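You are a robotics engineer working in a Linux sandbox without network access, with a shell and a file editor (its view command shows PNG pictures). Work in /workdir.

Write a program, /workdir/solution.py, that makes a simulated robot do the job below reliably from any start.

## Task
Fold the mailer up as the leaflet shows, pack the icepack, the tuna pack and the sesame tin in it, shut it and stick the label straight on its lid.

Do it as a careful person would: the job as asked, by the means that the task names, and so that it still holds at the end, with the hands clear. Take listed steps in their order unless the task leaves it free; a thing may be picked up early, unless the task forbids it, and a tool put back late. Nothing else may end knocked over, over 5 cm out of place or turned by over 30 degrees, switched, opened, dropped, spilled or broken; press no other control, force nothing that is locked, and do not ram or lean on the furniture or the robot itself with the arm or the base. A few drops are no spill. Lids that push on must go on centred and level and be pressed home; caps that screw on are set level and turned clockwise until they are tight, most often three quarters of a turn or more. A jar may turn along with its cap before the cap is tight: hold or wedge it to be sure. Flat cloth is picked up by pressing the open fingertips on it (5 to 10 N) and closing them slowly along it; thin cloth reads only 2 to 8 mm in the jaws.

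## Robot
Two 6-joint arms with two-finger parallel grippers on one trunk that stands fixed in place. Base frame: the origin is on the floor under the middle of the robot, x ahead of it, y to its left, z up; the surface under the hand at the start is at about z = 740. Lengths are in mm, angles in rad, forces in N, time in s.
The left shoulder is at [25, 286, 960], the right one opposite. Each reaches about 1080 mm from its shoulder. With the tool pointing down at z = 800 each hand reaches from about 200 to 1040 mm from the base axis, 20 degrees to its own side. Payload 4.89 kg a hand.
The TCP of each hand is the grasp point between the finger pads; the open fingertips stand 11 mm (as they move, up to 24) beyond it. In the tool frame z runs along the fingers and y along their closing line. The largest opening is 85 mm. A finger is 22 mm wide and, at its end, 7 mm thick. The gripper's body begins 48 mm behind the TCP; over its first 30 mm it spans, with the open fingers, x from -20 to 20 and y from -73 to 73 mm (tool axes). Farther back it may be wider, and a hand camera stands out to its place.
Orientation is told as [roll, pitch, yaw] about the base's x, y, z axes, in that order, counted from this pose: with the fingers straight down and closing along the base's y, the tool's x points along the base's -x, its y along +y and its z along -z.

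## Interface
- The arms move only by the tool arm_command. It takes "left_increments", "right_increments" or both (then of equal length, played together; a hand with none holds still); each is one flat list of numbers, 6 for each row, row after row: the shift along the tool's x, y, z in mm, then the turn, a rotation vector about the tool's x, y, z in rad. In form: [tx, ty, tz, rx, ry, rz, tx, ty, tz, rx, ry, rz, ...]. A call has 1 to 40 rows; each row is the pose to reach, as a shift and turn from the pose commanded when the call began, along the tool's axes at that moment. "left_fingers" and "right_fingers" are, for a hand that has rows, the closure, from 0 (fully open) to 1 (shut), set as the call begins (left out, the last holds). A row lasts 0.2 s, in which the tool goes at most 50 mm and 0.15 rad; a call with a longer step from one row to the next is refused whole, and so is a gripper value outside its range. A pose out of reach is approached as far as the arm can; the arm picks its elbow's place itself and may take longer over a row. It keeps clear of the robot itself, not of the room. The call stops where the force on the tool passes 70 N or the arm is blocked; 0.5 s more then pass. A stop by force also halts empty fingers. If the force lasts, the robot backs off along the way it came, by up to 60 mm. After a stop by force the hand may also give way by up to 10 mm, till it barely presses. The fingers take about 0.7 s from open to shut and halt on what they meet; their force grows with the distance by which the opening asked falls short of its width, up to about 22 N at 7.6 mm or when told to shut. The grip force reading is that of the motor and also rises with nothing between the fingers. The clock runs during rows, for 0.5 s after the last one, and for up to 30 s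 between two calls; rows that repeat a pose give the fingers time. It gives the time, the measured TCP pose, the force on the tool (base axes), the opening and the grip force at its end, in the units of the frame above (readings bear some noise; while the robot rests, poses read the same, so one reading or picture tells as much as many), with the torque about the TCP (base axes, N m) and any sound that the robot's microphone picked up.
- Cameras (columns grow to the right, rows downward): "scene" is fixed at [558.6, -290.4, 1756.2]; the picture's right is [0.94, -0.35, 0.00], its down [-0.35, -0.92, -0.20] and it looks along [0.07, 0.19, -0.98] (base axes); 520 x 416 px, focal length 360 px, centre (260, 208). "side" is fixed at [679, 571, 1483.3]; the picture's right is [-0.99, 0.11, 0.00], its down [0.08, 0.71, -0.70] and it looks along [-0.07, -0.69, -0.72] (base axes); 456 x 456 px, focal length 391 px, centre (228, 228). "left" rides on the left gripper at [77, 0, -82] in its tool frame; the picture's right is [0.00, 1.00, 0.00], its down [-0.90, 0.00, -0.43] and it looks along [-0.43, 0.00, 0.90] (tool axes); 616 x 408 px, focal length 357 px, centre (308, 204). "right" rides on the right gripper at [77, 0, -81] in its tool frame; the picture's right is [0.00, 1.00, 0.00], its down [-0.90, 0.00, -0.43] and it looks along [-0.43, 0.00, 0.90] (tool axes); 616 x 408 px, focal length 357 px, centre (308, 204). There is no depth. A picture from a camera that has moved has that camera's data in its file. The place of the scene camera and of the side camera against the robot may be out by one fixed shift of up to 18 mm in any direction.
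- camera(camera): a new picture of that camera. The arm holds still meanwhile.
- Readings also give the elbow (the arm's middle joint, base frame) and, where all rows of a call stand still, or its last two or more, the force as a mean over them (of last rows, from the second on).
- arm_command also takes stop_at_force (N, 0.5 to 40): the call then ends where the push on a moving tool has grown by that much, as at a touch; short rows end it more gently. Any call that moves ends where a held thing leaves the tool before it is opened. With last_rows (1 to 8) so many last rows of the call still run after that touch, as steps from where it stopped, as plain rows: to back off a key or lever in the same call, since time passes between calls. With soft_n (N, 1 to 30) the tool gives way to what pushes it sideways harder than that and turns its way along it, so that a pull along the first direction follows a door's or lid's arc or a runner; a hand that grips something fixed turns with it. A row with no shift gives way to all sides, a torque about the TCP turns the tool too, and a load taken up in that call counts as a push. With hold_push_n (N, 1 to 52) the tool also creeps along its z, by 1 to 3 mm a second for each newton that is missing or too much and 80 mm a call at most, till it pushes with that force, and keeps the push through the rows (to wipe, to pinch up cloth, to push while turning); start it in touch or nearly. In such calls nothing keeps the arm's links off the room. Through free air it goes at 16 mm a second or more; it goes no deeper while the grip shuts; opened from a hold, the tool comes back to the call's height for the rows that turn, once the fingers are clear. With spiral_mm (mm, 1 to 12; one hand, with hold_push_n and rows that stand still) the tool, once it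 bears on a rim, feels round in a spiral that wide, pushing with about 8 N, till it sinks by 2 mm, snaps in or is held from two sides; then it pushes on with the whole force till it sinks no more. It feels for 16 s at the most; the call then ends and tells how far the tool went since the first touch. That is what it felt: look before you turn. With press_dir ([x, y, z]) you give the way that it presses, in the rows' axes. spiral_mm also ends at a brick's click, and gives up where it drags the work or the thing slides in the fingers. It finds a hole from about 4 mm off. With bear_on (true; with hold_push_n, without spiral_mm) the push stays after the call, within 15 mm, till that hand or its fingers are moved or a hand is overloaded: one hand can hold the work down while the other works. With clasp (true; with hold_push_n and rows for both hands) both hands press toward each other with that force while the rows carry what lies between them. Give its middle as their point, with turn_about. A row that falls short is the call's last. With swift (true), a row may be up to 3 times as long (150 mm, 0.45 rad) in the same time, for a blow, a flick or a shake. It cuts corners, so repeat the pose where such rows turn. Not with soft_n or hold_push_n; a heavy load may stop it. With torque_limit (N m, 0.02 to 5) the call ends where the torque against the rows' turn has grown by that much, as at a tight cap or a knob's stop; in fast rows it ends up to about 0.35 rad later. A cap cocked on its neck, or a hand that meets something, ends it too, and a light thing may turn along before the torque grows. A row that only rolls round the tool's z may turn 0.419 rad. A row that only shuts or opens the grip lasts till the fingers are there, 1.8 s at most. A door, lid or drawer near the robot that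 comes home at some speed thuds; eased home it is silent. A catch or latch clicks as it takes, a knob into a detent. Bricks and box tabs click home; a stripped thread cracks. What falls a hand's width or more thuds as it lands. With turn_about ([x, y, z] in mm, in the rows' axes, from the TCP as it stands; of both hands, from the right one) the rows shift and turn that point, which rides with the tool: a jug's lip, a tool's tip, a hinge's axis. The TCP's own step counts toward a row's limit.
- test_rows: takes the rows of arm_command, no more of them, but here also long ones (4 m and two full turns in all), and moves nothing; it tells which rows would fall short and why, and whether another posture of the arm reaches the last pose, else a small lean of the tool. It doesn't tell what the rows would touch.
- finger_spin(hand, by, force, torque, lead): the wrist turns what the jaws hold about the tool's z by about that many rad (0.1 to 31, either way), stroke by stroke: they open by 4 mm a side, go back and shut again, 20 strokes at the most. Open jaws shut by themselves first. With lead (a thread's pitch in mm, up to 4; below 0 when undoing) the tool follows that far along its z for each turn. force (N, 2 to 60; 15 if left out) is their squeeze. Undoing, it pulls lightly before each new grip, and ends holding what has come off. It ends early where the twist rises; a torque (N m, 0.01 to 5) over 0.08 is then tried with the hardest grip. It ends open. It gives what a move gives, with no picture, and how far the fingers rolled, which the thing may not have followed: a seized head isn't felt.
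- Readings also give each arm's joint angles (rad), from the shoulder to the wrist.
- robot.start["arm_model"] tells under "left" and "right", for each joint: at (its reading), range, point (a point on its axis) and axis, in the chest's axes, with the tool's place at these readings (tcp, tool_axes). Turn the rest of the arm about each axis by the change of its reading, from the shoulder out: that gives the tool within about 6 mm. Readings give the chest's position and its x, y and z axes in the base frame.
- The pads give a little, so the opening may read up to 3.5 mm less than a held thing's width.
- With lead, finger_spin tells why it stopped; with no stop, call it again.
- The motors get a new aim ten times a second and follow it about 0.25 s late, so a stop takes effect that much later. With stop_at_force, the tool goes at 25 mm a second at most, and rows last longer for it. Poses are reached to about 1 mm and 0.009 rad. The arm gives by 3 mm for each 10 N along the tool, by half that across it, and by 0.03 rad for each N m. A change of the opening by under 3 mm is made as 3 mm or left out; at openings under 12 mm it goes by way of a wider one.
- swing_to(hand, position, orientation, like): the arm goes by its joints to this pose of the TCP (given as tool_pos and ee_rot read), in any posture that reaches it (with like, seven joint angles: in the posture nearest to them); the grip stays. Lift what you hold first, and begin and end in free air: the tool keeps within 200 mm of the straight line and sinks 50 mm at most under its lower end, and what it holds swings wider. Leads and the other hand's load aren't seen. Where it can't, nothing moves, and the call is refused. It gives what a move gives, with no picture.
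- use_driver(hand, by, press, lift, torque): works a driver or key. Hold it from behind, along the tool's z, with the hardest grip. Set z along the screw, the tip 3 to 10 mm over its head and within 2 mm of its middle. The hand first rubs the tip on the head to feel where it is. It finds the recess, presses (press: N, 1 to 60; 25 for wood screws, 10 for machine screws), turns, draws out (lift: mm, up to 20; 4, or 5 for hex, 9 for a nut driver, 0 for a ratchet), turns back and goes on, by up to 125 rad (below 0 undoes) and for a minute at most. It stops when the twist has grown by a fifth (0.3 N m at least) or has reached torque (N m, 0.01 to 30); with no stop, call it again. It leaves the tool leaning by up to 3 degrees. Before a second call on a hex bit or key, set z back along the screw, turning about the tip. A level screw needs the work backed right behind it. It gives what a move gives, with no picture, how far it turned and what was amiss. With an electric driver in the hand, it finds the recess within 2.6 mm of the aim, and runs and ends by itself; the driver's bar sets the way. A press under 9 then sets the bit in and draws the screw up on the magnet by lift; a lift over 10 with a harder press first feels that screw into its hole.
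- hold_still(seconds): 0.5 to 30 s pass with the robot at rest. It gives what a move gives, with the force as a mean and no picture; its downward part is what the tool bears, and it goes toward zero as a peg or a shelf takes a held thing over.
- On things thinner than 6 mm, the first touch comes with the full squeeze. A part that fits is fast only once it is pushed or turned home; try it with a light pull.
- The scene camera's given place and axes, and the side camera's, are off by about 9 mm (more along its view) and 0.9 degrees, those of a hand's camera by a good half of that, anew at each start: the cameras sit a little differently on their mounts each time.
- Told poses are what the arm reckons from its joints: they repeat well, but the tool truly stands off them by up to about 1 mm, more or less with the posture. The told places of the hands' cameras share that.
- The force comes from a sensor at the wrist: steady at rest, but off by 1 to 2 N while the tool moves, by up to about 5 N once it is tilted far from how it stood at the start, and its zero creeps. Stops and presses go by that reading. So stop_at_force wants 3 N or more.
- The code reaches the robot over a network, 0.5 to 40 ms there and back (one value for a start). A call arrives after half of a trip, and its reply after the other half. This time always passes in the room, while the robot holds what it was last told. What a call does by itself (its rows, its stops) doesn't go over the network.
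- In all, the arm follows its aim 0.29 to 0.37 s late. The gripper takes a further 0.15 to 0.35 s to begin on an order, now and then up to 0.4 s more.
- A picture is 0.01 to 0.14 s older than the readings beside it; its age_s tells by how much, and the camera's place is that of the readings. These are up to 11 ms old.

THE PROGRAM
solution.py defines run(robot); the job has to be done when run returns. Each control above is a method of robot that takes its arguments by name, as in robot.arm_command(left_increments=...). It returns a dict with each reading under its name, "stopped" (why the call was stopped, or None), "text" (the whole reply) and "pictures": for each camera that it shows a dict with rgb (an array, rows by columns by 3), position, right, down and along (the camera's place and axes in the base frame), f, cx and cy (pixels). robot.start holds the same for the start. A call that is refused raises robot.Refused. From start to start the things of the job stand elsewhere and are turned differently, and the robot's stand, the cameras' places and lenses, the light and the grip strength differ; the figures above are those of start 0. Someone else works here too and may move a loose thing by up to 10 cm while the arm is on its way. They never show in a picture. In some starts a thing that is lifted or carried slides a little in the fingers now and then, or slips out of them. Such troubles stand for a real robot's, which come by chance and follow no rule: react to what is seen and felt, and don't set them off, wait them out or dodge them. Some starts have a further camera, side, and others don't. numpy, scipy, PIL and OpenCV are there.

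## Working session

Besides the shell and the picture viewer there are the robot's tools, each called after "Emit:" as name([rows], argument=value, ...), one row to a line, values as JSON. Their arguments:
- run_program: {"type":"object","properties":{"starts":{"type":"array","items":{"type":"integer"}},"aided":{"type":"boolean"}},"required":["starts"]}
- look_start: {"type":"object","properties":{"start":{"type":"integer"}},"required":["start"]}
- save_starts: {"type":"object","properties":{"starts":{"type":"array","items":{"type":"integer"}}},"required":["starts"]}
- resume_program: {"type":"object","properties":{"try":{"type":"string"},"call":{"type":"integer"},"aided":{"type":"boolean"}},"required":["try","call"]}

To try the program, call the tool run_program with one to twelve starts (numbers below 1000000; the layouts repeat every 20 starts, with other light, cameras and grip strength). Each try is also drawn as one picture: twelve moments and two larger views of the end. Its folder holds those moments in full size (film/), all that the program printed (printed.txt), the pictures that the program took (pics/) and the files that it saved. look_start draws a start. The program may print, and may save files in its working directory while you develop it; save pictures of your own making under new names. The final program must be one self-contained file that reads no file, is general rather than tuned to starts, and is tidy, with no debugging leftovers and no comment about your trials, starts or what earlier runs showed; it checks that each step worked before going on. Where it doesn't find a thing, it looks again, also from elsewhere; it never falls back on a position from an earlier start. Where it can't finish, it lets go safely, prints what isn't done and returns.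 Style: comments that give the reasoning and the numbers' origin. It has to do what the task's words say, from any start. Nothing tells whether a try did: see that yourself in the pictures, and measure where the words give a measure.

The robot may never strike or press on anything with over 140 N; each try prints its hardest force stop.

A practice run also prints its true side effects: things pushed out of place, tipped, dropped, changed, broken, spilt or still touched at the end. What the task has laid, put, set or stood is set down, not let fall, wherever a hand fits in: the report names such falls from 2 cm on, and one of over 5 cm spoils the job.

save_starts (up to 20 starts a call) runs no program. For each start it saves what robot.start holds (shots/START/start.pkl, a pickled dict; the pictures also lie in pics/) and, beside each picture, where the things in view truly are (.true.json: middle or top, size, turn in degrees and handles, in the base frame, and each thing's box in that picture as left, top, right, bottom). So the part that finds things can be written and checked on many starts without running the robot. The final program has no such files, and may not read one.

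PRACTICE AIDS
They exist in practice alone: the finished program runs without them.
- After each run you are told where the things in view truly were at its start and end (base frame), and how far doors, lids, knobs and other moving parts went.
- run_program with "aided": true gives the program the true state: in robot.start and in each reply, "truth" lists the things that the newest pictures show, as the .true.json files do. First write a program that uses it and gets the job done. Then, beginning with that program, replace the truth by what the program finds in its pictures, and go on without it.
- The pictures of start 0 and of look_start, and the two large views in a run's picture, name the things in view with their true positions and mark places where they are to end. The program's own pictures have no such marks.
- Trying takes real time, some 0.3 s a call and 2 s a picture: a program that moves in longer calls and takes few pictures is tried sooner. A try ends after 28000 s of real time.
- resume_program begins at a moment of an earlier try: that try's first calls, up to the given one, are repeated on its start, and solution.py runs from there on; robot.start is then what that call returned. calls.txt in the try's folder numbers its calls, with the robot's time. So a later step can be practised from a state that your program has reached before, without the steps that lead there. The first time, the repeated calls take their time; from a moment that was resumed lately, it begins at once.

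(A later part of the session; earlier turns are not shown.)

Emit:
run_program(starts=[20,32,29,35], aided=true)

```text
start 20: the program ran to its end; ended at 478 s after 247 calls; force stops 0; side effects: none; picture: runs/054_start20/film.png
truly, at the start (base frame, mm): mailer middle [672.0, -151.0, 741.0], turned -91.0 degrees; icepack middle [584.0, 214.0, 752.0], turned 107.0 degrees; mailer inside top [676.0, -151.0, 743.0], turned -91.0 degrees; tuna pack middle [743.0, 262.0, 752.0], turned 107.0 degrees; sesame tin middle [664.0, 238.0, 752.0], turned 107.0 degrees; label middle [756.0, -445.0, 815.0], turned -79.0 degrees; mailer right inner wall middle [668.0, -350.0, 741.0], turned to -0.0 degrees (shut 90.0, open 0.0); mailer right wall top middle [669.0, -313.0, 741.0], turned to -0.0 degrees (shut 90.0, open 0.0); mailer right front ear middle [585.0, -257.0, 741.0], turned to -0.0 degrees (shut 90.0, open 0.0); mailer right outer wall middle [669.0, -275.0, 741.0], turned to -0.0 degrees (shut 90.0, open 0.0); mailer right back ear middle [755.0, -261.0, 741.0], turned to 0.0 degrees (shut 90.0, open 0.0); goods tray middle [664.0, 238.0, 744.0], turned 107.0 degrees; label feeder middle [815.0, -434.0, 777.0], turned -79.0 degrees; mailer front wall middle [586.0, -149.0, 741.0], turned to 0.0 degrees (shut 90.0, open 0.0); mailer back wall middle [759.0, -153.0, 741.0], turned to -0.0 degrees (shut 90.0, open 0.0); mailer right lid wing middle [841.0, -258.0, 741.0], turned to 0.0 degrees (shut 90.0, open 0.0)
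truly, at the end (base frame, mm): mailer middle [571.0, -220.0, 741.0], turned -85.0 degrees; icepack middle [573.0, -214.0, 751.0], turned 95.0 degrees; mailer inside top [575.0, -220.0, 743.0], turned -85.0 degrees; tuna pack middle [743.0, 262.0, 752.0], turned 107.0 degrees; sesame tin middle [664.0, 238.0, 752.0], turned 107.0 degrees; label middle [756.0, -445.0, 815.0], turned -79.0 degrees; mailer tuck flap middle [698.0, -210.0, 919.0], turned to 0.5 degrees (shut 90.0, open 0.0); mailer lid middle [652.0, -213.0, 852.0], turned to -34.5 degrees (shut 90.0, open 0.0); mailer left lid wing middle [642.0, -111.0, 852.0], turned to 1.2 degrees (shut 90.0, open 0.0); mailer left wall top middle [563.0, -135.0, 812.0], turned to 87.8 degrees (shut 90.0, open 0.0); mailer right wall top middle [578.0, -305.0, 812.0], turned to 89.1 degrees (shut 90.0, open 0.0); mailer right lid wing middle [660.0, -316.0, 852.0], turned to 0.0 degrees (shut 90.0, open 0.0); mailer front wall middle [519.0, -225.0, 776.0], turned to 90.0 degrees (shut 90.0, open 0.0); mailer back wall middle [623.0, -216.0, 777.0], turned to 89.1 degrees (shut 90.0, open 0.0); mailer left inner wall middle [564.0, -139.0, 778.0], turned to 91.6 degrees (shut 90.0, open 0.0); mailer right inner wall middle [578.0, -301.0, 777.0], turned to 90.3 degrees (shut 90.0, open 0.0)
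truly, parts that move: mailer right inner wall turns from 90 (shut) to 0 (open) degrees: -0 at the start, -0 to 108.7 on the way, 90.3 at the end; mailer right wall top turns from 90 (shut) to 0 (open) degrees: -0 at the start, -0 to 94.6 on the way, 89.1 at the end; mailer right front ear turns from 90 (shut) to 0 (open) degrees: -0 at the start, -26.3 to 159.1 on the way, 89.5 at the end; mailer right outer wall turns from 90 (shut) to 0 (open) degrees: -0 at the start, -0.1 to 90.3 on the way, 89.6 at the end; mailer right back ear turns from 90 (shut) to 0 (open) degrees: 0 at the start, -42.9 to 156.8 on the way, 89.4 at the end; mailer front wall turns from 90 (shut) to 0 (open) degrees: 0 at the start, 0 to 148.7 on the way, 90 at the end; mailer back wall turns from 90 (shut) to 0 (open) degrees: -0 at the start, -0 to 152.7 on the way, 89.1 at the end; mailer right lid wing turns from 90 (shut) to 0 (open) degrees: 0 at the start, 0 to 0 on the way, 0 at the end
  !! SETBACK the left hand fell short of its pose
  !! SETBACK the left hand fell short of its pose
Stopped: the left hand fell short of its pose. Not done: packing, shutting, labelling.

start 32: the program ran to its end; ended at 941 s after 445 calls; force stops 0; side effects: none; picture: runs/054_start32/film.png
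truly, at the start (base frame, mm): mailer middle [751.0, 49.0, 741.0], turned -139.0 degrees; icepack middle [678.0, 361.0, 752.0], turned 179.0 degrees; mailer inside top [754.0, 46.0, 743.0], turned -139.0 degrees; tuna pack middle [682.0, 527.0, 752.0], turned 179.0 degrees; sesame tin middle [680.0, 444.0, 752.0], turned 179.0 degrees; label middle [760.0, -329.0, 815.0], turned -73.0 degrees; goods tray middle [680.0, 444.0, 744.0], turned 179.0 degrees; mailer right inner wall middle [602.0, -83.0, 741.0], turned to 0.0 degrees (shut 90.0, open 0.0); mailer right wall top middle [630.0, -58.0, 741.0], turned to -0.0 degrees (shut 90.0, open 0.0); mailer right outer wall middle [659.0, -33.0, 741.0], turned to -0.0 degrees (shut 90.0, open 0.0); mailer right back ear middle [727.0, -86.0, 741.0], turned to 0.0 degrees (shut 90.0, open 0.0); mailer right front ear middle [614.0, 42.0, 741.0], turned to -0.0 degrees (shut 90.0, open 0.0); mailer right lid wing middle [787.0, -147.0, 741.0], turned to 0.0 degrees (shut 90.0, open 0.0); mailer back wall middle [809.0, -16.0, 741.0], turned to -0.0 degrees (shut 90.0, open 0.0); mailer front wall middle [694.0, 114.0, 741.0], turned to 0.0 degrees (shut 90.0, open 0.0); label feeder middle [817.0, -311.0, 777.0], turned -73.0 degrees
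truly, at the end (base frame, mm): mailer middle [621.0, 79.0, 741.0], turned -90.0 degrees; icepack middle [621.0, 84.0, 751.0], turned 91.0 degrees; mailer inside top [625.0, 79.0, 743.0], turned -90.0 degrees; tuna pack middle [622.0, 79.0, 767.0], turned 90.0 degrees; sesame tin middle [619.0, 82.0, 783.0], turned 179.0 degrees; label middle [621.0, 60.0, 811.0], turned -91.0 degrees; mailer left wall top middle [621.0, 165.0, 812.0], turned to 88.1 degrees (shut 90.0, open 0.0); mailer right wall top middle [621.0, -6.0, 812.0], turned to 86.7 degrees (shut 90.0, open 0.0); mailer left front ear middle [592.0, 165.0, 775.0], turned to 89.5 degrees (shut 90.0, open 0.0); mailer left lid wing middle [623.0, 155.0, 784.0], turned to 93.3 degrees (shut 90.0, open 0.0); mailer right lid wing middle [623.0, 3.0, 784.0], turned to 92.2 degrees (shut 90.0, open 0.0); mailer right front ear middle [592.0, -6.0, 775.0], turned to 89.5 degrees (shut 90.0, open 0.0); mailer left outer wall middle [621.0, 168.0, 777.0], turned to 89.6 degrees (shut 90.0, open 0.0); mailer left inner wall middle [621.0, 161.0, 778.0], turned to 91.3 degrees (shut 90.0, open 0.0); mailer right outer wall middle [621.0, -9.0, 777.0], turned to 89.6 degrees (shut 90.0, open 0.0); mailer right inner wall middle [621.0, -2.0, 778.0], turned to 92.7 degrees (shut 90.0, open 0.0)
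truly, parts that move: mailer right inner wall turns from 90 (shut) to 0 (open) degrees: 0 at the start, 0 to 109.1 on the way, 92.7 at the end; mailer right wall top turns from 90 (shut) to 0 (open) degrees: -0 at the start, -0 to 92.5 on the way, 86.7 at the end; mailer right outer wall turns from 90 (shut) to 0 (open) degrees: -0 at the start, -0.1 to 90.3 on the way, 89.6 at the end; mailer right back ear turns from 90 (shut) to 0 (open) degrees: 0 at the start, -41.2 to 157.9 on the way, 89.5 at the end; mailer right front ear turns from 90 (shut) to 0 (open) degrees: -0 at the start, -27.8 to 158.6 on the way, 89.5 at the end; mailer right lid wing turns from 90 (shut) to 0 (open) degrees: 0 at the start, -0.1 to 168.1 on the way, 92.2 at the end; mailer back wall turns from 90 (shut) to 0 (open) degrees: -0 at the start, -0 to 152.4 on the way, 91.1 at the end; mailer front wall turns from 90 (shut) to 0 (open) degrees: 0 at the start, 0 to 149.1 on the way, 89.3 at the end
The mailer is folded, packed, shut and labelled.

start 29: the program ran to its end; ended at 982 s after 469 calls; force stops 0; side effects: none; picture: runs/054_start29/film.png
truly, at the start (base frame, mm): mailer middle [696.0, 148.0, 741.0], turned -150.0 degrees; icepack middle [869.0, 521.0, 752.0], turned -33.0 degrees; mailer inside top [698.0, 145.0, 743.0], turned -150.0 degrees; tuna pack middle [777.0, 383.0, 752.0], turned -33.0 degrees; sesame tin middle [823.0, 452.0, 752.0], turned -33.0 degrees; label middle [791.0, -280.0, 815.0], turned -101.0 degrees; mailer right lid wing middle [690.0, -51.0, 741.0], turned to 0.0 degrees (shut 90.0, open 0.0); mailer right back ear middle [644.0, 21.0, 741.0], turned to 0.0 degrees (shut 90.0, open 0.0); mailer tuck flap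 middle [820.0, -72.0, 741.0], turned to -0.0 degrees (shut 90.0, open 0.0); mailer lid middle [780.0, -1.0, 741.0], turned to -0.0 degrees (shut 90.0, open 0.0); mailer right front ear middle [560.0, 169.0, 741.0], turned to -0.0 degrees (shut 90.0, open 0.0); mailer back wall middle [738.0, 73.0, 741.0], turned to -0.0 degrees (shut 90.0, open 0.0); mailer front wall middle [653.0, 223.0, 741.0], turned to 0.0 degrees (shut 90.0, open 0.0); label feeder middle [850.0, -291.0, 777.0], turned -101.0 degrees; mailer right wall top middle [555.0, 68.0, 741.0], turned to -0.0 degrees (shut 90.0, open 0.0); mailer right outer wall middle [588.0, 87.0, 741.0], turned to -0.0 degrees (shut 90.0, open 0.0)
truly, at the end (base frame, mm): mailer middle [578.0, 0.0, 741.0], turned -95.0 degrees; icepack middle [577.0, 4.0, 751.0], turned -95.0 degrees; mailer inside top [582.0, -1.0, 743.0], turned -95.0 degrees; tuna pack middle [579.0, -1.0, 767.0], turned -95.0 degrees; sesame tin middle [578.0, 0.0, 783.0], turned -38.0 degrees; label middle [576.0, -20.0, 811.0], turned -96.0 degrees; mailer left wall top middle [585.0, 85.0, 812.0], turned to 88.3 degrees (shut 90.0, open 0.0); mailer right wall top middle [571.0, -85.0, 811.0], turned to 91.6 degrees (shut 90.0, open 0.0); mailer left lid wing middle [586.0, 74.0, 784.0], turned to 96.1 degrees (shut 90.0, open 0.0); mailer left front ear middle [556.0, 87.0, 775.0], turned to 89.5 degrees (shut 90.0, open 0.0); mailer right lid wing middle [574.0, -76.0, 784.0], turned to 92.8 degrees (shut 90.0, open 0.0); mailer right front ear middle [542.0, -83.0, 775.0], turned to 89.5 degrees (shut 90.0, open 0.0); mailer left outer wall middle [585.0, 88.0, 777.0], turned to 89.6 degrees (shut 90.0, open 0.0); mailer right outer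 wall middle [571.0, -88.0, 777.0], turned to 89.6 degrees (shut 90.0, open 0.0); mailer left inner wall middle [585.0, 81.0, 778.0], turned to 91.1 degrees (shut 90.0, open 0.0); mailer right inner wall middle [571.0, -81.0, 777.0], turned to 87.8 degrees (shut 90.0, open 0.0)
truly, parts that move: mailer right lid wing turns from 90 (shut) to 0 (open) degrees: 0 at the start, 0 to 168.4 on the way, 92.8 at the end; mailer right back ear turns from 90 (shut) to 0 (open) degrees: 0 at the start, -42.5 to 159.3 on the way, 89.5 at the end; mailer tuck flap turns from 90 (shut) to 0 (open) degrees: -0 at the start, -0 to 120.9 on the way, 88.1 at the end; mailer lid turns from 90 (shut) to 0 (open) degrees: -0 at the start, -68.3 to 91.5 on the way, 91.5 at the end; mailer right front ear turns from 90 (shut) to 0 (open) degrees: -0 at the start, -27.7 to 157.4 on the way, 89.5 at the end; mailer back wall turns from 90 (shut) to 0 (open) degrees: -0 at the start, -0 to 152.8 on the way, 91.1 at the end; mailer front wall turns from 90 (shut) to 0 (open) degrees: 0 at the start, 0 to 149.1 on the way, 89.3 at the end; mailer right wall top turns from 90 (shut) to 0 (open) degrees: -0 at the start, -0 to 97 on the way, 91.6 at the end
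  !! SETBACK the tuna pack isn't in the fingers
The mailer is folded, packed, shut and labelled.

start 35: the program ran to its end; ended at 973 s after 460 calls; force stops 0; side effects: none; picture: runs/054_start35/film.png
truly, at the start (base frame, mm): mailer middle [692.0, 25.0, 741.0], turned -111.0 degrees; icepack middle [931.0, 335.0, 752.0], turned -148.0 degrees; mailer inside top [696.0, 23.0, 743.0], turned -111.0 degrees; tuna pack middle [843.0, 476.0, 752.0], turned -148.0 degrees; sesame tin middle [887.0, 405.0, 752.0], turned -148.0 degrees; label middle [765.0, -360.0, 815.0], turned -78.0 degrees; mailer right inner wall middle [620.0, -161.0, 741.0], turned to -0.0 degrees (shut 90.0, open 0.0); mailer right wall top middle [634.0, -126.0, 741.0], turned to -0.0 degrees (shut 90.0, open 0.0); mailer right front ear middle [574.0, -45.0, 741.0], turned to -0.0 degrees (shut 90.0, open 0.0); mailer right outer wall middle [647.0, -90.0, 741.0], turned to -0.0 degrees (shut 90.0, open 0.0); mailer right back ear middle [732.0, -106.0, 741.0], turned to 0.0 degrees (shut 90.0, open 0.0); mailer left inner wall middle [764.0, 211.0, 741.0], turned to -0.0 degrees (shut 90.0, open 0.0); mailer left front ear middle [652.0, 156.0, 741.0], turned to -0.0 degrees (shut 90.0, open 0.0); mailer front wall middle [612.0, 56.0, 741.0], turned to 0.0 degrees (shut 90.0, open 0.0); mailer left wall top middle [751.0, 176.0, 741.0], turned to -0.0 degrees (shut 90.0, open 0.0); mailer left outer wall middle [737.0, 140.0, 741.0], turned to -0.0 degrees (shut 90.0, open 0.0)
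truly, at the end (base frame, mm): mailer middle [631.0, 61.0, 741.0], turned -92.0 degrees; icepack middle [632.0, 66.0, 751.0], turned 89.0 degrees; mailer inside top [635.0, 61.0, 743.0], turned -92.0 degrees; tuna pack middle [634.0, 60.0, 767.0], turned 89.0 degrees; sesame tin middle [632.0, 63.0, 783.0], turned -149.0 degrees; label middle [630.0, 41.0, 811.0], turned -93.0 degrees; mailer right wall top middle [628.0, -24.0, 811.0], turned to 93.4 degrees (shut 90.0, open 0.0); mailer left wall top middle [634.0, 146.0, 811.0], turned to 93.6 degrees (shut 90.0, open 0.0); mailer right lid wing middle [630.0, -15.0, 784.0], turned to 92.6 degrees (shut 90.0, open 0.0); mailer right front ear middle [599.0, -23.0, 775.0], turned to 89.5 degrees (shut 90.0, open 0.0); mailer left lid wing middle [636.0, 136.0, 784.0], turned to 93.3 degrees (shut 90.0, open 0.0); mailer left front ear middle [605.0, 147.0, 775.0], turned to 89.5 degrees (shut 90.0, open 0.0); mailer right outer wall middle [628.0, -27.0, 777.0], turned to 89.6 degrees (shut 90.0, open 0.0); mailer left outer wall middle [634.0, 149.0, 777.0], turned to 89.6 degrees (shut 90.0, open 0.0); mailer right inner wall middle [628.0, -20.0, 777.0], turned to 86.1 degrees (shut 90.0, open 0.0); mailer left inner wall middle [634.0, 142.0, 777.0], turned to 85.8 degrees (shut 90.0, open 0.0)
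truly, parts that move: mailer right inner wall turns from 90 (shut) to 0 (open) degrees: -0 at the start, -0 to 109.5 on the way, 86.1 at the end; mailer right wall top turns from 90 (shut) to 0 (open) degrees: -0 at the start, -0 to 98.3 on the way, 93.4 at the end; mailer right front ear turns from 90 (shut) to 0 (open) degrees: -0 at the start, -26.3 to 159.1 on the way, 89.5 at the end; mailer right outer wall turns from 90 (shut) to 0 (open) degrees: -0 at the start, -0.1 to 90.3 on the way, 89.6 at the end; mailer right back ear turns from 90 (shut) to 0 (open) degrees: 0 at the start, -44.6 to 157.9 on the way, 89.5 at the end; mailer left inner wall turns from 90 (shut) to 0 (open) degrees: -0 at the start, -0 to 109.1 on the way, 85.8 at the end; mailer left front ear turns from 90 (shut) to 0 (open) degrees: -0 at the start, -26.3 to 157.1 on the way, 89.5 at the end; mailer front wall turns from 90 (shut) to 0 (open) degrees: 0 at the start, 0 to 148.7 on the way, 89.3 at the end
  !! SETBACK the sesame tin isn't in the fingers
The mailer is folded, packed, shut and labelled.
```

```bash
cd /workdir && dev/sum
```

```text
#### runs/054_start20
== fold_ears right call 120 t 244.4
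  look@128 seen=True misfit=0.0010 0.2s [ 574.1 -121.2   -5.5] err[ 0.1  0.8 -0.5] rfe=2(-10)
== fold_side_wall right call 148 t 300.1
  look@175 seen=True misfit=0.0040 0.2s [ 575.6 -120.5   -5.7] err[ 0.6  0.5 -0.7] front=79(90) rfe=82(89) rbe=84(89)
== icepack left call 218 t 424.6
  !! SETBACK the left hand fell short of its pose
  !! SETBACK the left hand fell short of its pose
Stopped: the left hand fell short of its pose. Not done: packing, shutting, labelling.
#### runs/054_start29
== fold_ears left call 114 t 279.0
  look@129 seen=True misfit=0.0004 0.2s [575.1   2.1   0.1] err[ 1.1 -0.9  0.1] rfe=2(-10)
== fold_ears right call 130 t 313.1
  look@138 seen=True misfit=0.0005 0.2s [571.5   0.   -4.2] err[ 0.5 -1.  -0.2] rfe=0(-10)
== fold_side_wall right call 158 t 369.2
  look@185 seen=True misfit=0.0019 0.2s [573.2   0.5  -3.9] err[ 1.2 -0.5  0.1] front=80(90) rfe=82(90) rbe=84(89)
== tuna pack left call 254 t 551.1
  !! SETBACK the tuna pack isn't in the fingers
#### runs/054_start32
#### runs/054_start35
== sesame tin left call 273 t 600.8
  !! SETBACK the sesame tin isn't in the fingers
```

```bash
cd /workdir && grep -n "best place\|==" runs/054_start20/log.txt | cut -c1-100 | tail -22; tail -22 runs/054_start20/log.txt | cut -c1-170; for s in 054_start29 054_start35 052_start37; do echo; grep -B12 -A22 "SETBACK" runs/$s/log.txt | cut -c1-170; done
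```

```text
8:  best place [ 565. -140.   -5.] -14.5 edge 495.0
22:  best place [ 567.5 -110.    -5. ] -31.0 edge 497.5
23:  best place [ 567.5 -140.    -5. ] -16.4 edge 497.5
36:  best place [ 572.5 -110.    -5. ] -29.3 edge 502.5
37:  best place [ 572.5 -130.    -5. ] -21.0 edge 502.5
40:== fold_back_wall left call 34 t 78.3
41:  best place [ 582.1 -143.9   -5.3] 24.4 edge 502.5
71:== fold_front_wall left call 64 t 137.9
72:  best place [ 581.7 -143.9   -5. ] 24.4 edge 502.5
103:== fold_ears left call 95 t 198.8
104:  best place [ 572.5 -170.     0. ] 23.2 edge 502.5
114:  best place [ 575.3 -167.8   -0.3] 23.2 edge 502.5
130:== fold_ears right call 120 t 244.4
131:  best place [ 572.5 -120.    -5. ] -20.0 edge 502.5
141:  best place [ 574.1 -121.2   -5.5] -19.8 edge 502.5
160:== fold_side_wall right call 148 t 300.1
165:  best place [ 574.6 -121.5   -5.5] 30.0 edge 502.5
191:== fold_side_wall left call 176 t 348.4
196:  best place [ 572.5 -220.     5. ] -21.5 edge 502.5
224:== bend_lid_back left call 205 t 399.4
229:  best place [ 572.6 -220.3    4.9] 26.4 edge 502.5
238:== icepack left call 218 t 424.6
      moved: icepack [515.0, 216.0, 853.0] 95.0 -> [568.0, -217.0, 854.0] 95.0 tilt 17
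   232 pack:1337 t454 |l [-4 -39 123] F[-1 1 -1] g52.2
      moved: icepack [568.0, -217.0, 854.0] 95.0 -> [573.0, -217.0, 785.0] 95.0 tilt 17
   233 pack:1337 t456 |l [1 -39 54] F[0 -1 0] g52.2
      moved: icepack [573.0, -217.0, 785.0] 95.0 -> [573.0, -217.0, 766.0] 95.0 tilt 17
   234 pack:1339 t459 |l [2 -38 34] F[0 1 -1] g52.2 touch
   235 pack:1340 t460 |l [1 -38 37] F[0 0 -1] g52.2
      moved: icepack [573.0, -217.0, 769.0] 95.0 -> [573.0, -214.0, 751.0] 95.0 tilt 0
   236 pack:1341 t462 |l [1 -38 37] F[0 0 0] g56.2
   237 pack:1343 t464 |l [-10 -37 166] F[-1 0 0] g56.2
   238 release_front_wall:986 t465 |r [-52 45 48] F[0 0 0] g30.0
   239 release_front_wall:987 t466 |r [-52 80 108] F[0 -1 0] g30.0
   240 stand_by:852 t470 |l [-56 -149 280] F[0 1 1] g0.0 |r [-56 151 280] F[0 0 0] g0.0
  look@241 seen=True misfit=0.0001 0.1s [ 570.9 -220.2    4.7] err[-0.1 -0.2 -0.3] 
   243 is_packed:1351 t473 |l [-14 -7 211] F[0 -1 0] g0.0
  !! SETBACK the left hand fell short of its pose
   244 relax left None
   245 back_off:1590 t476 |l [-14 -7 211] F[0 0 -1] g11.8
   246 back_off:1591 t477 |l [-15 -8 217] F[0 -1 0] g11.8
  !! SETBACK the left hand fell short of its pose
   247 relax right None
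Stopped: the left hand fell short of its pose. Not done: packing, shutting, labelling.

   255 pinch_front_wall:971 t554 |r [-54 70 108] F[0 0 0] g58.0
  check_unmoved@256 support=128 moved 0.9 
   257 pinch_front_wall:973 t556 |r [-52 45 48] F[0 1 0] g58.0
   258 pinch_front_wall:974 t559 |r [-52 45 48] F[0 1 0] g2.9
   259 pick_up:1291 t563 |l [-1 20 147] F[0 0 -1] g64.5
  tuna pack@260 [778.2 382.2 -33.7] ([777.0, 383.0, 752.0], -33.0, 0)
   261 pick_up:1304 t566 |l [0 -2 33] F[1 -1 0] g64.5
   262 pick_up:1306 t569 |l [0 -2 1] F[1 -1 -1] g64.5
   263 pick_up:1309 t570 |l [0 -2 15] F[0 0 -1] g64.5
   264 pick_up:1310 t574 |l [1 -1 18] F[0 -2 6] g40.8
   265 pick_up:1312 t575 |l [-1 -1 127] F[1 0 -1] g40.3
   266 pack:1337 t576 |l [173 -396 127] F[0 -1 -1] g40.3
  !! SETBACK the tuna pack isn't in the fingers
   267 relax left None
   268 back_off:1590 t579 |l [173 -396 127] F[0 -1 -1] g52.5
   269 back_off:1591 t580 |l [172 -395 202] F[0 -1 -1] g52.5
   270 back_off:1592 t582 |l [172 -395 250] F[0 0 -1] g52.5
   271 relax right None
   272 back_off:1590 t584 |r [-52 45 48] F[-1 0 0] g14.8
   273 back_off:1591 t586 |r [-51 69 117] F[-1 0 0] g14.8
   274 back_off:1592 t587 |r [-51 70 251] F[-1 0 0] g14.8
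   275 stand_by:852 t591 |l [-56 -151 280] F[1 -1 0] g0.0 |r [-56 151 280] F[-1 0 1] g0.0
  look@276 seen=True misfit=0.0002 0.1s [576.2  -0.3  -4.2] err[ 0.2 -0.3 -0.2] 
   278 is_packed:1351 t595 |l [-6 12 203] F[-1 -1 -2] g0.0
  tuna pack@279 None ([779.0, 385.0, 752.0], -34.0, 0)
   280 stand_by:852 t598 |l [-56 -151 280] F[1 -1 1] g0.0 |r [-56 151 280] F[-1 0 0] g0.0
   281 look_over_table:859 t601 |l [571 420 420] F[1 0 -1] g0.0 |r [571 -100 419] F[0 -2 1] g0.0
   284 look_over_table:859 t603 |l [571 180 419] F[0 1 0] g0.0 |r [571 -340 420] F[0 -1 2] g0.0
  tuna pack@282 [777.3 383.4 -34. ] ([779.0, 385.0, 752.0], -34.0, 0)
   287 stand_by:852 t606 |l [-56 -150 280] F[1 -1 1] g0.0 |r [-56 151 280] F[-1 1 1] g0.0
  look@288 seen=True misfit=0.0002 0.1s [576.3  -0.1  -4.2] err[ 0.3 -0.1 -0.2] 
   290 pinch_front_wall:971 t609 |r [-54 69 108] F[-1 1 1] g58.0
  check_unmoved@291 support=128 moved 1.1 
   292 pinch_front_wall:973 t611 |r [-52 45 48] F[-1 1 0] g58.0
   293 pinch_front_wall:974 t614 |r [-52 45 48] F[-1 1 0] g2.9

  check_unmoved@275 support=144 moved 0.7 
   276 pinch_front_wall:973 t606 |r [-51 45 48] F[-2 0 -1] g58.8
   277 pinch_front_wall:974 t609 |r [-51 45 48] F[-1 0 -1] g2.8
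   278 pick_up:1291 t612 |l [0 19 142] F[0 1 0] g66.9
  sesame tin@279 [887.7 403.7 -63.4] ([887.0, 405.0, 752.0], 32.0, 0)
      moved: sesame tin [887.0, 405.0, 752.0] -148.0 -> [861.0, 452.0, 752.0] -146.0 tilt 0
   280 pick_up:1304 t615 |l [0 0 29] F[0 0 0] g66.9
   281 pick_up:1306 t618 |l [0 0 -3] F[0 0 4] g66.9
   282 pick_up:1309 t619 |l [0 0 10] F[1 0 0] g66.9
   283 pick_up:1310 t621 |l [0 0 10] F[1 0 0] g41.7
   284 pick_up:1312 t623 |l [0 0 122] F[0 0 0] g41.7
   285 pack:1337 t624 |l [241 -354 122] F[0 0 0] g41.7
  !! SETBACK the sesame tin isn't in the fingers
   286 relax left None
   287 back_off:1590 t627 |l [241 -354 122] F[0 0 0] g53.5
   288 back_off:1591 t628 |l [241 -354 197] F[0 0 0] g53.5
   289 back_off:1592 t630 |l [241 -354 250] F[1 0 0] g53.5
   290 relax right None
   291 back_off:1590 t632 |r [-52 45 48] F[-1 1 -1] g14.8
   292 back_off:1591 t634 |r [-52 70 117] F[0 1 -1] g14.8
   293 back_off:1592 t635 |r [-51 70 250] F[-2 0 -1] g14.8
   294 stand_by:852 t639 |l [-56 -151 280] F[1 -1 1] g0.0 |r [-56 152 280] F[-1 0 0] g0.0
  look@295 seen=True misfit=0.0001 0.1s [632.   59.8  -2.4] err[-0.  -0.2  0.6] li=90(86)
   297 is_packed:1351 t643 |l [-6 13 203] F[0 1 0] g0.0
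  sesame tin@298 None ([861.0, 452.0, 752.0], 34.0, 0)
   299 stand_by:852 t646 |l [-56 -151 280] F[1 0 0] g0.0 |r [-56 151 279] F[-1 1 -1] g0.0
   300 look_over_table:859 t649 |l [572 420 420] F[0 -1 0] g0.0 |r [570 -101 419] F[-1 -1 0] g0.0
   303 look_over_table:859 t651 |l [572 179 420] F[0 0 1] g0.0 |r [570 -341 419] F[-1 0 1] g0.0
  sesame tin@301 [858.9 451.7   0. ] ([861.0, 452.0, 752.0], 34.0, 0)
   306 stand_by:852 t654 |l [-55 -151 280] F[1 -1 1] g0.0 |r [-57 151 279] F[-1 1 -1] g0.0
  look@307 seen=True misfit=0.0000 0.1s [632.   59.8  -2.4] err[-0.  -0.2  0.6] li=90(86)
   309 pinch_front_wall:971 t657 |r [-54 70 109] F[-2 -1 1] g58.0
  check_unmoved@310 support=152 moved 0.9 
   311 pinch_front_wall:973 t659 |r [-51 45 48] F[-1 1 0] g58.0
   312 pinch_front_wall:974 t662 |r [-51 45 48] F[-1 1 1] g2.8

  check_unmoved@284 support=131 moved 0.3 
   285 pinch_front_wall:962 t585 |r [-52 45 48] F[0 -1 2] g58.0
   286 pinch_front_wall:963 t588 |r [-52 45 48] F[0 -1 2] g2.9
   287 pick_up:1280 t592 |l [0 19 143] F[0 1 1] g63.7
  tuna pack@288 [409.8 485.5 -90. ] ([410.0, 485.0, 752.0], 89.0, 0)
   289 pick_up:1293 t594 |l [-1 0 30] F[0 1 0] g63.7
   290 pick_up:1295 t597 |l [-1 0 -2] F[0 0 1] g63.7 STOP stopped in row 11 (left hand): the force on the tool changed by as muc
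   291 pick_up:1298 t599 |l [0 0 10] F[0 0 -1] g63.7
   292 pick_up:1299 t601 |l [0 0 11] F[0 0 0] g48.4
   293 pick_up:1301 t603 |l [0 0 122] F[0 0 0] g37.7 STOP stopped in row 5 (left hand): the held thing left the tool; the comman
   294 pick_up:1301 t604 |l [0 0 122] F[0 0 0] g40.3
   295 pack:1326 t605 |l [-92 -465 122] F[0 0 0] g40.3
  !! SETBACK the tuna pack isn't in the fingers
   296 back_off:1571 t606 |l [-92 -465 122] F[0 0 0] g40.3
   297 back_off:1575 t608 |l [-92 -465 122] F[0 0 0] g52.5
   298 back_off:1576 t609 |l [-92 -465 197] F[0 0 0] g52.5
   299 back_off:1577 t610 |l [-92 -465 250] F[-1 0 -1] g52.5
   300 back_off:1571 t611 |r [-52 45 48] F[0 -1 2] g2.9
   301 back_off:1575 t613 |r [-52 45 48] F[0 -1 2] g14.8
   302 back_off:1576 t615 |r [-52 70 117] F[0 -2 1] g14.8
   303 back_off:1577 t616 |r [-52 70 250] F[1 -1 1] g14.8
   304 stand_by:845 t620 |l [-57 -150 279] F[0 -1 -1] g0.0 |r [-56 151 280] F[0 -1 1] g0.0
  look@305 seen=True misfit=0.0000 0.2s [502.4  20.6   0.1] err[-1.6  0.6  0.1] rt=90(86)
   307 is_packed:1340 t624 |l [-6 12 203] F[0 -1 1] g0.0
  tuna pack@308 None ([413.0, 485.0, 752.0], 86.0, 0)
   309 stand_by:845 t628 |l [-56 -151 279] F[0 0 -1] g0.0 |r [-56 151 280] F[0 -2 2] g0.0
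   310 look_over_table:852 t630 |l [572 420 420] F[0 2 0] g0.0 |r [571 -100 419] F[0 0 -2] g0.0
   313 look_over_table:852 t632 |l [571 179 419] F[0 2 0] g0.0 |r [571 -341 419] F[0 1 -1] g0.0
  tuna pack@311 [412.3 482.2  86.5] ([413.0, 485.0, 752.0], 86.0, 0)
   316 stand_by:845 t635 |l [-56 -150 279] F[1 -1 0] g0.0 |r [-57 151 280] F[1 0 1] g0.0
  look@317 seen=True misfit=0.0000 0.2s [502.6  20.4   0. ] err[-1.4  0.4  0. ] rt=90(86)
   319 pinch_front_wall:960 t639 |r [-55 70 108] F[0 0 1] g57.7
  check_unmoved@320 support=131 moved 0.4 
   321 pinch_front_wall:962 t641 |r [-52 45 48] F[0 -1 2] g57.7
   322 pinch_front_wall:963 t644 |r [-52 45 48] F[0 -1 2] g2.9
```

```bash
cd /workdir && grep -A42 "== icepack" runs/054_start29/log.txt | grep -v moved: | cut -c1-150; grep -h "stand_by" runs/054*/log.txt | awk '{print $5,$6,$7,$12,$13,$14}' | sort | uniq -c | sort -k1nr | head -70 | column -c 200
```

```text
== icepack left call 227 t 494.5
   228 pinch_front_wall:971 t498 |r [-54 69 109] F[-1 1 0] g58.8
  check_unmoved@229 support=124 moved 1.1 
   230 pinch_front_wall:973 t500 |r [-51 44 49] F[0 1 0] g58.8
   231 pinch_front_wall:974 t502 |r [-51 44 49] F[0 1 0] g2.9
   232 pick_up:1291 t506 |l [1 20 143] F[0 0 -2] g68.1
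  icepack@233 [869.2 520.5 -33. ] ([869.0, 521.0, 752.0], -33.0, 0)
   234 pick_up:1304 t510 |l [0 -36 30] F[0 -1 0] g68.1
   235 pick_up:1306 t513 |l [0 -35 0] F[1 0 1] g68.1 touch
   236 pick_up:1309 t514 |l [0 -37 9] F[1 0 0] g68.1
   237 pick_up:1310 t516 |l [0 -37 9] F[0 -1 0] g52.0
   238 pick_up:1312 t518 |l [0 -38 121] F[1 -1 0] g52.0
   239 pack:1337 t519 |l [222 -560 121] F[0 -1 0] g52.0
   240 pack:1337 t522 |l [-20 -563 122] F[0 0 -1] g52.0
   241 pack:1337 t527 |l [-6 -39 122] F[0 -1 -1] g52.0
   242 pack:1337 t529 |l [-1 -39 53] F[0 0 -1] g52.0
   243 pack:1339 t532 |l [-1 -39 33] F[0 0 0] g52.0 touch
   244 pack:1340 t533 |l [0 -39 36] F[0 0 -1] g52.0
   245 pack:1341 t535 |l [-1 -39 36] F[0 0 -1] g55.9
   246 pack:1343 t537 |l [-10 -37 167] F[0 -1 -1] g55.9
   247 release_front_wall:986 t539 |r [-51 44 49] F[0 0 0] g29.9
   248 release_front_wall:987 t540 |r [-52 80 108] F[-1 0 0] g29.9
   249 stand_by:852 t544 |l [-56 -148 281] F[1 -1 0] g0.0 |r [-56 151 279] F[-1 1 0] g0.0
  look@250 seen=True misfit=0.0003 0.1s [575.9  -0.7  -4.1] err[-0.1 -0.7 -0.1] 
   252 is_packed:1351 t547 |l [-5 14 203] F[0 0 -1] g0.0
  icepack@253 [575.5   5.   85.9] ([575.0, 4.0, 751.0], 86.0, 0)
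   254 stand_by:852 t551 |l [-56 -148 281] F[1 -1 0] g0.0 |r [-56 151 279] F[0 0 0] g0.0
== tuna pack left call 254 t 551.1
   255 pinch_front_wall:971 t554 |r [-54 70 108] F[0 0 0] g58.0
  check_unmoved@256 support=128 moved 0.9 
   257 pinch_front_wall:973 t556 |r [-52 45 48] F[0 1 0] g58.0
   258 pinch_front_wall:974 t559 |r [-52 45 48] F[0 1 0] g2.9
   259 pick_up:1291 t563 |l [-1 20 147] F[0 0 -1] g64.5
  tuna pack@260 [778.2 382.2 -33.7] ([777.0, 383.0, 752.0], -33.0, 0)
   261 pick_up:1304 t566 |l [0 -2 33] F[1 -1 0] g64.5
   262 pick_up:1306 t569 |l [0 -2 1] F[1 -1 -1] g64.5
   263 pick_up:1309 t570 |l [0 -2 15] F[0 0 -1] g64.5bash: column: command not found
```

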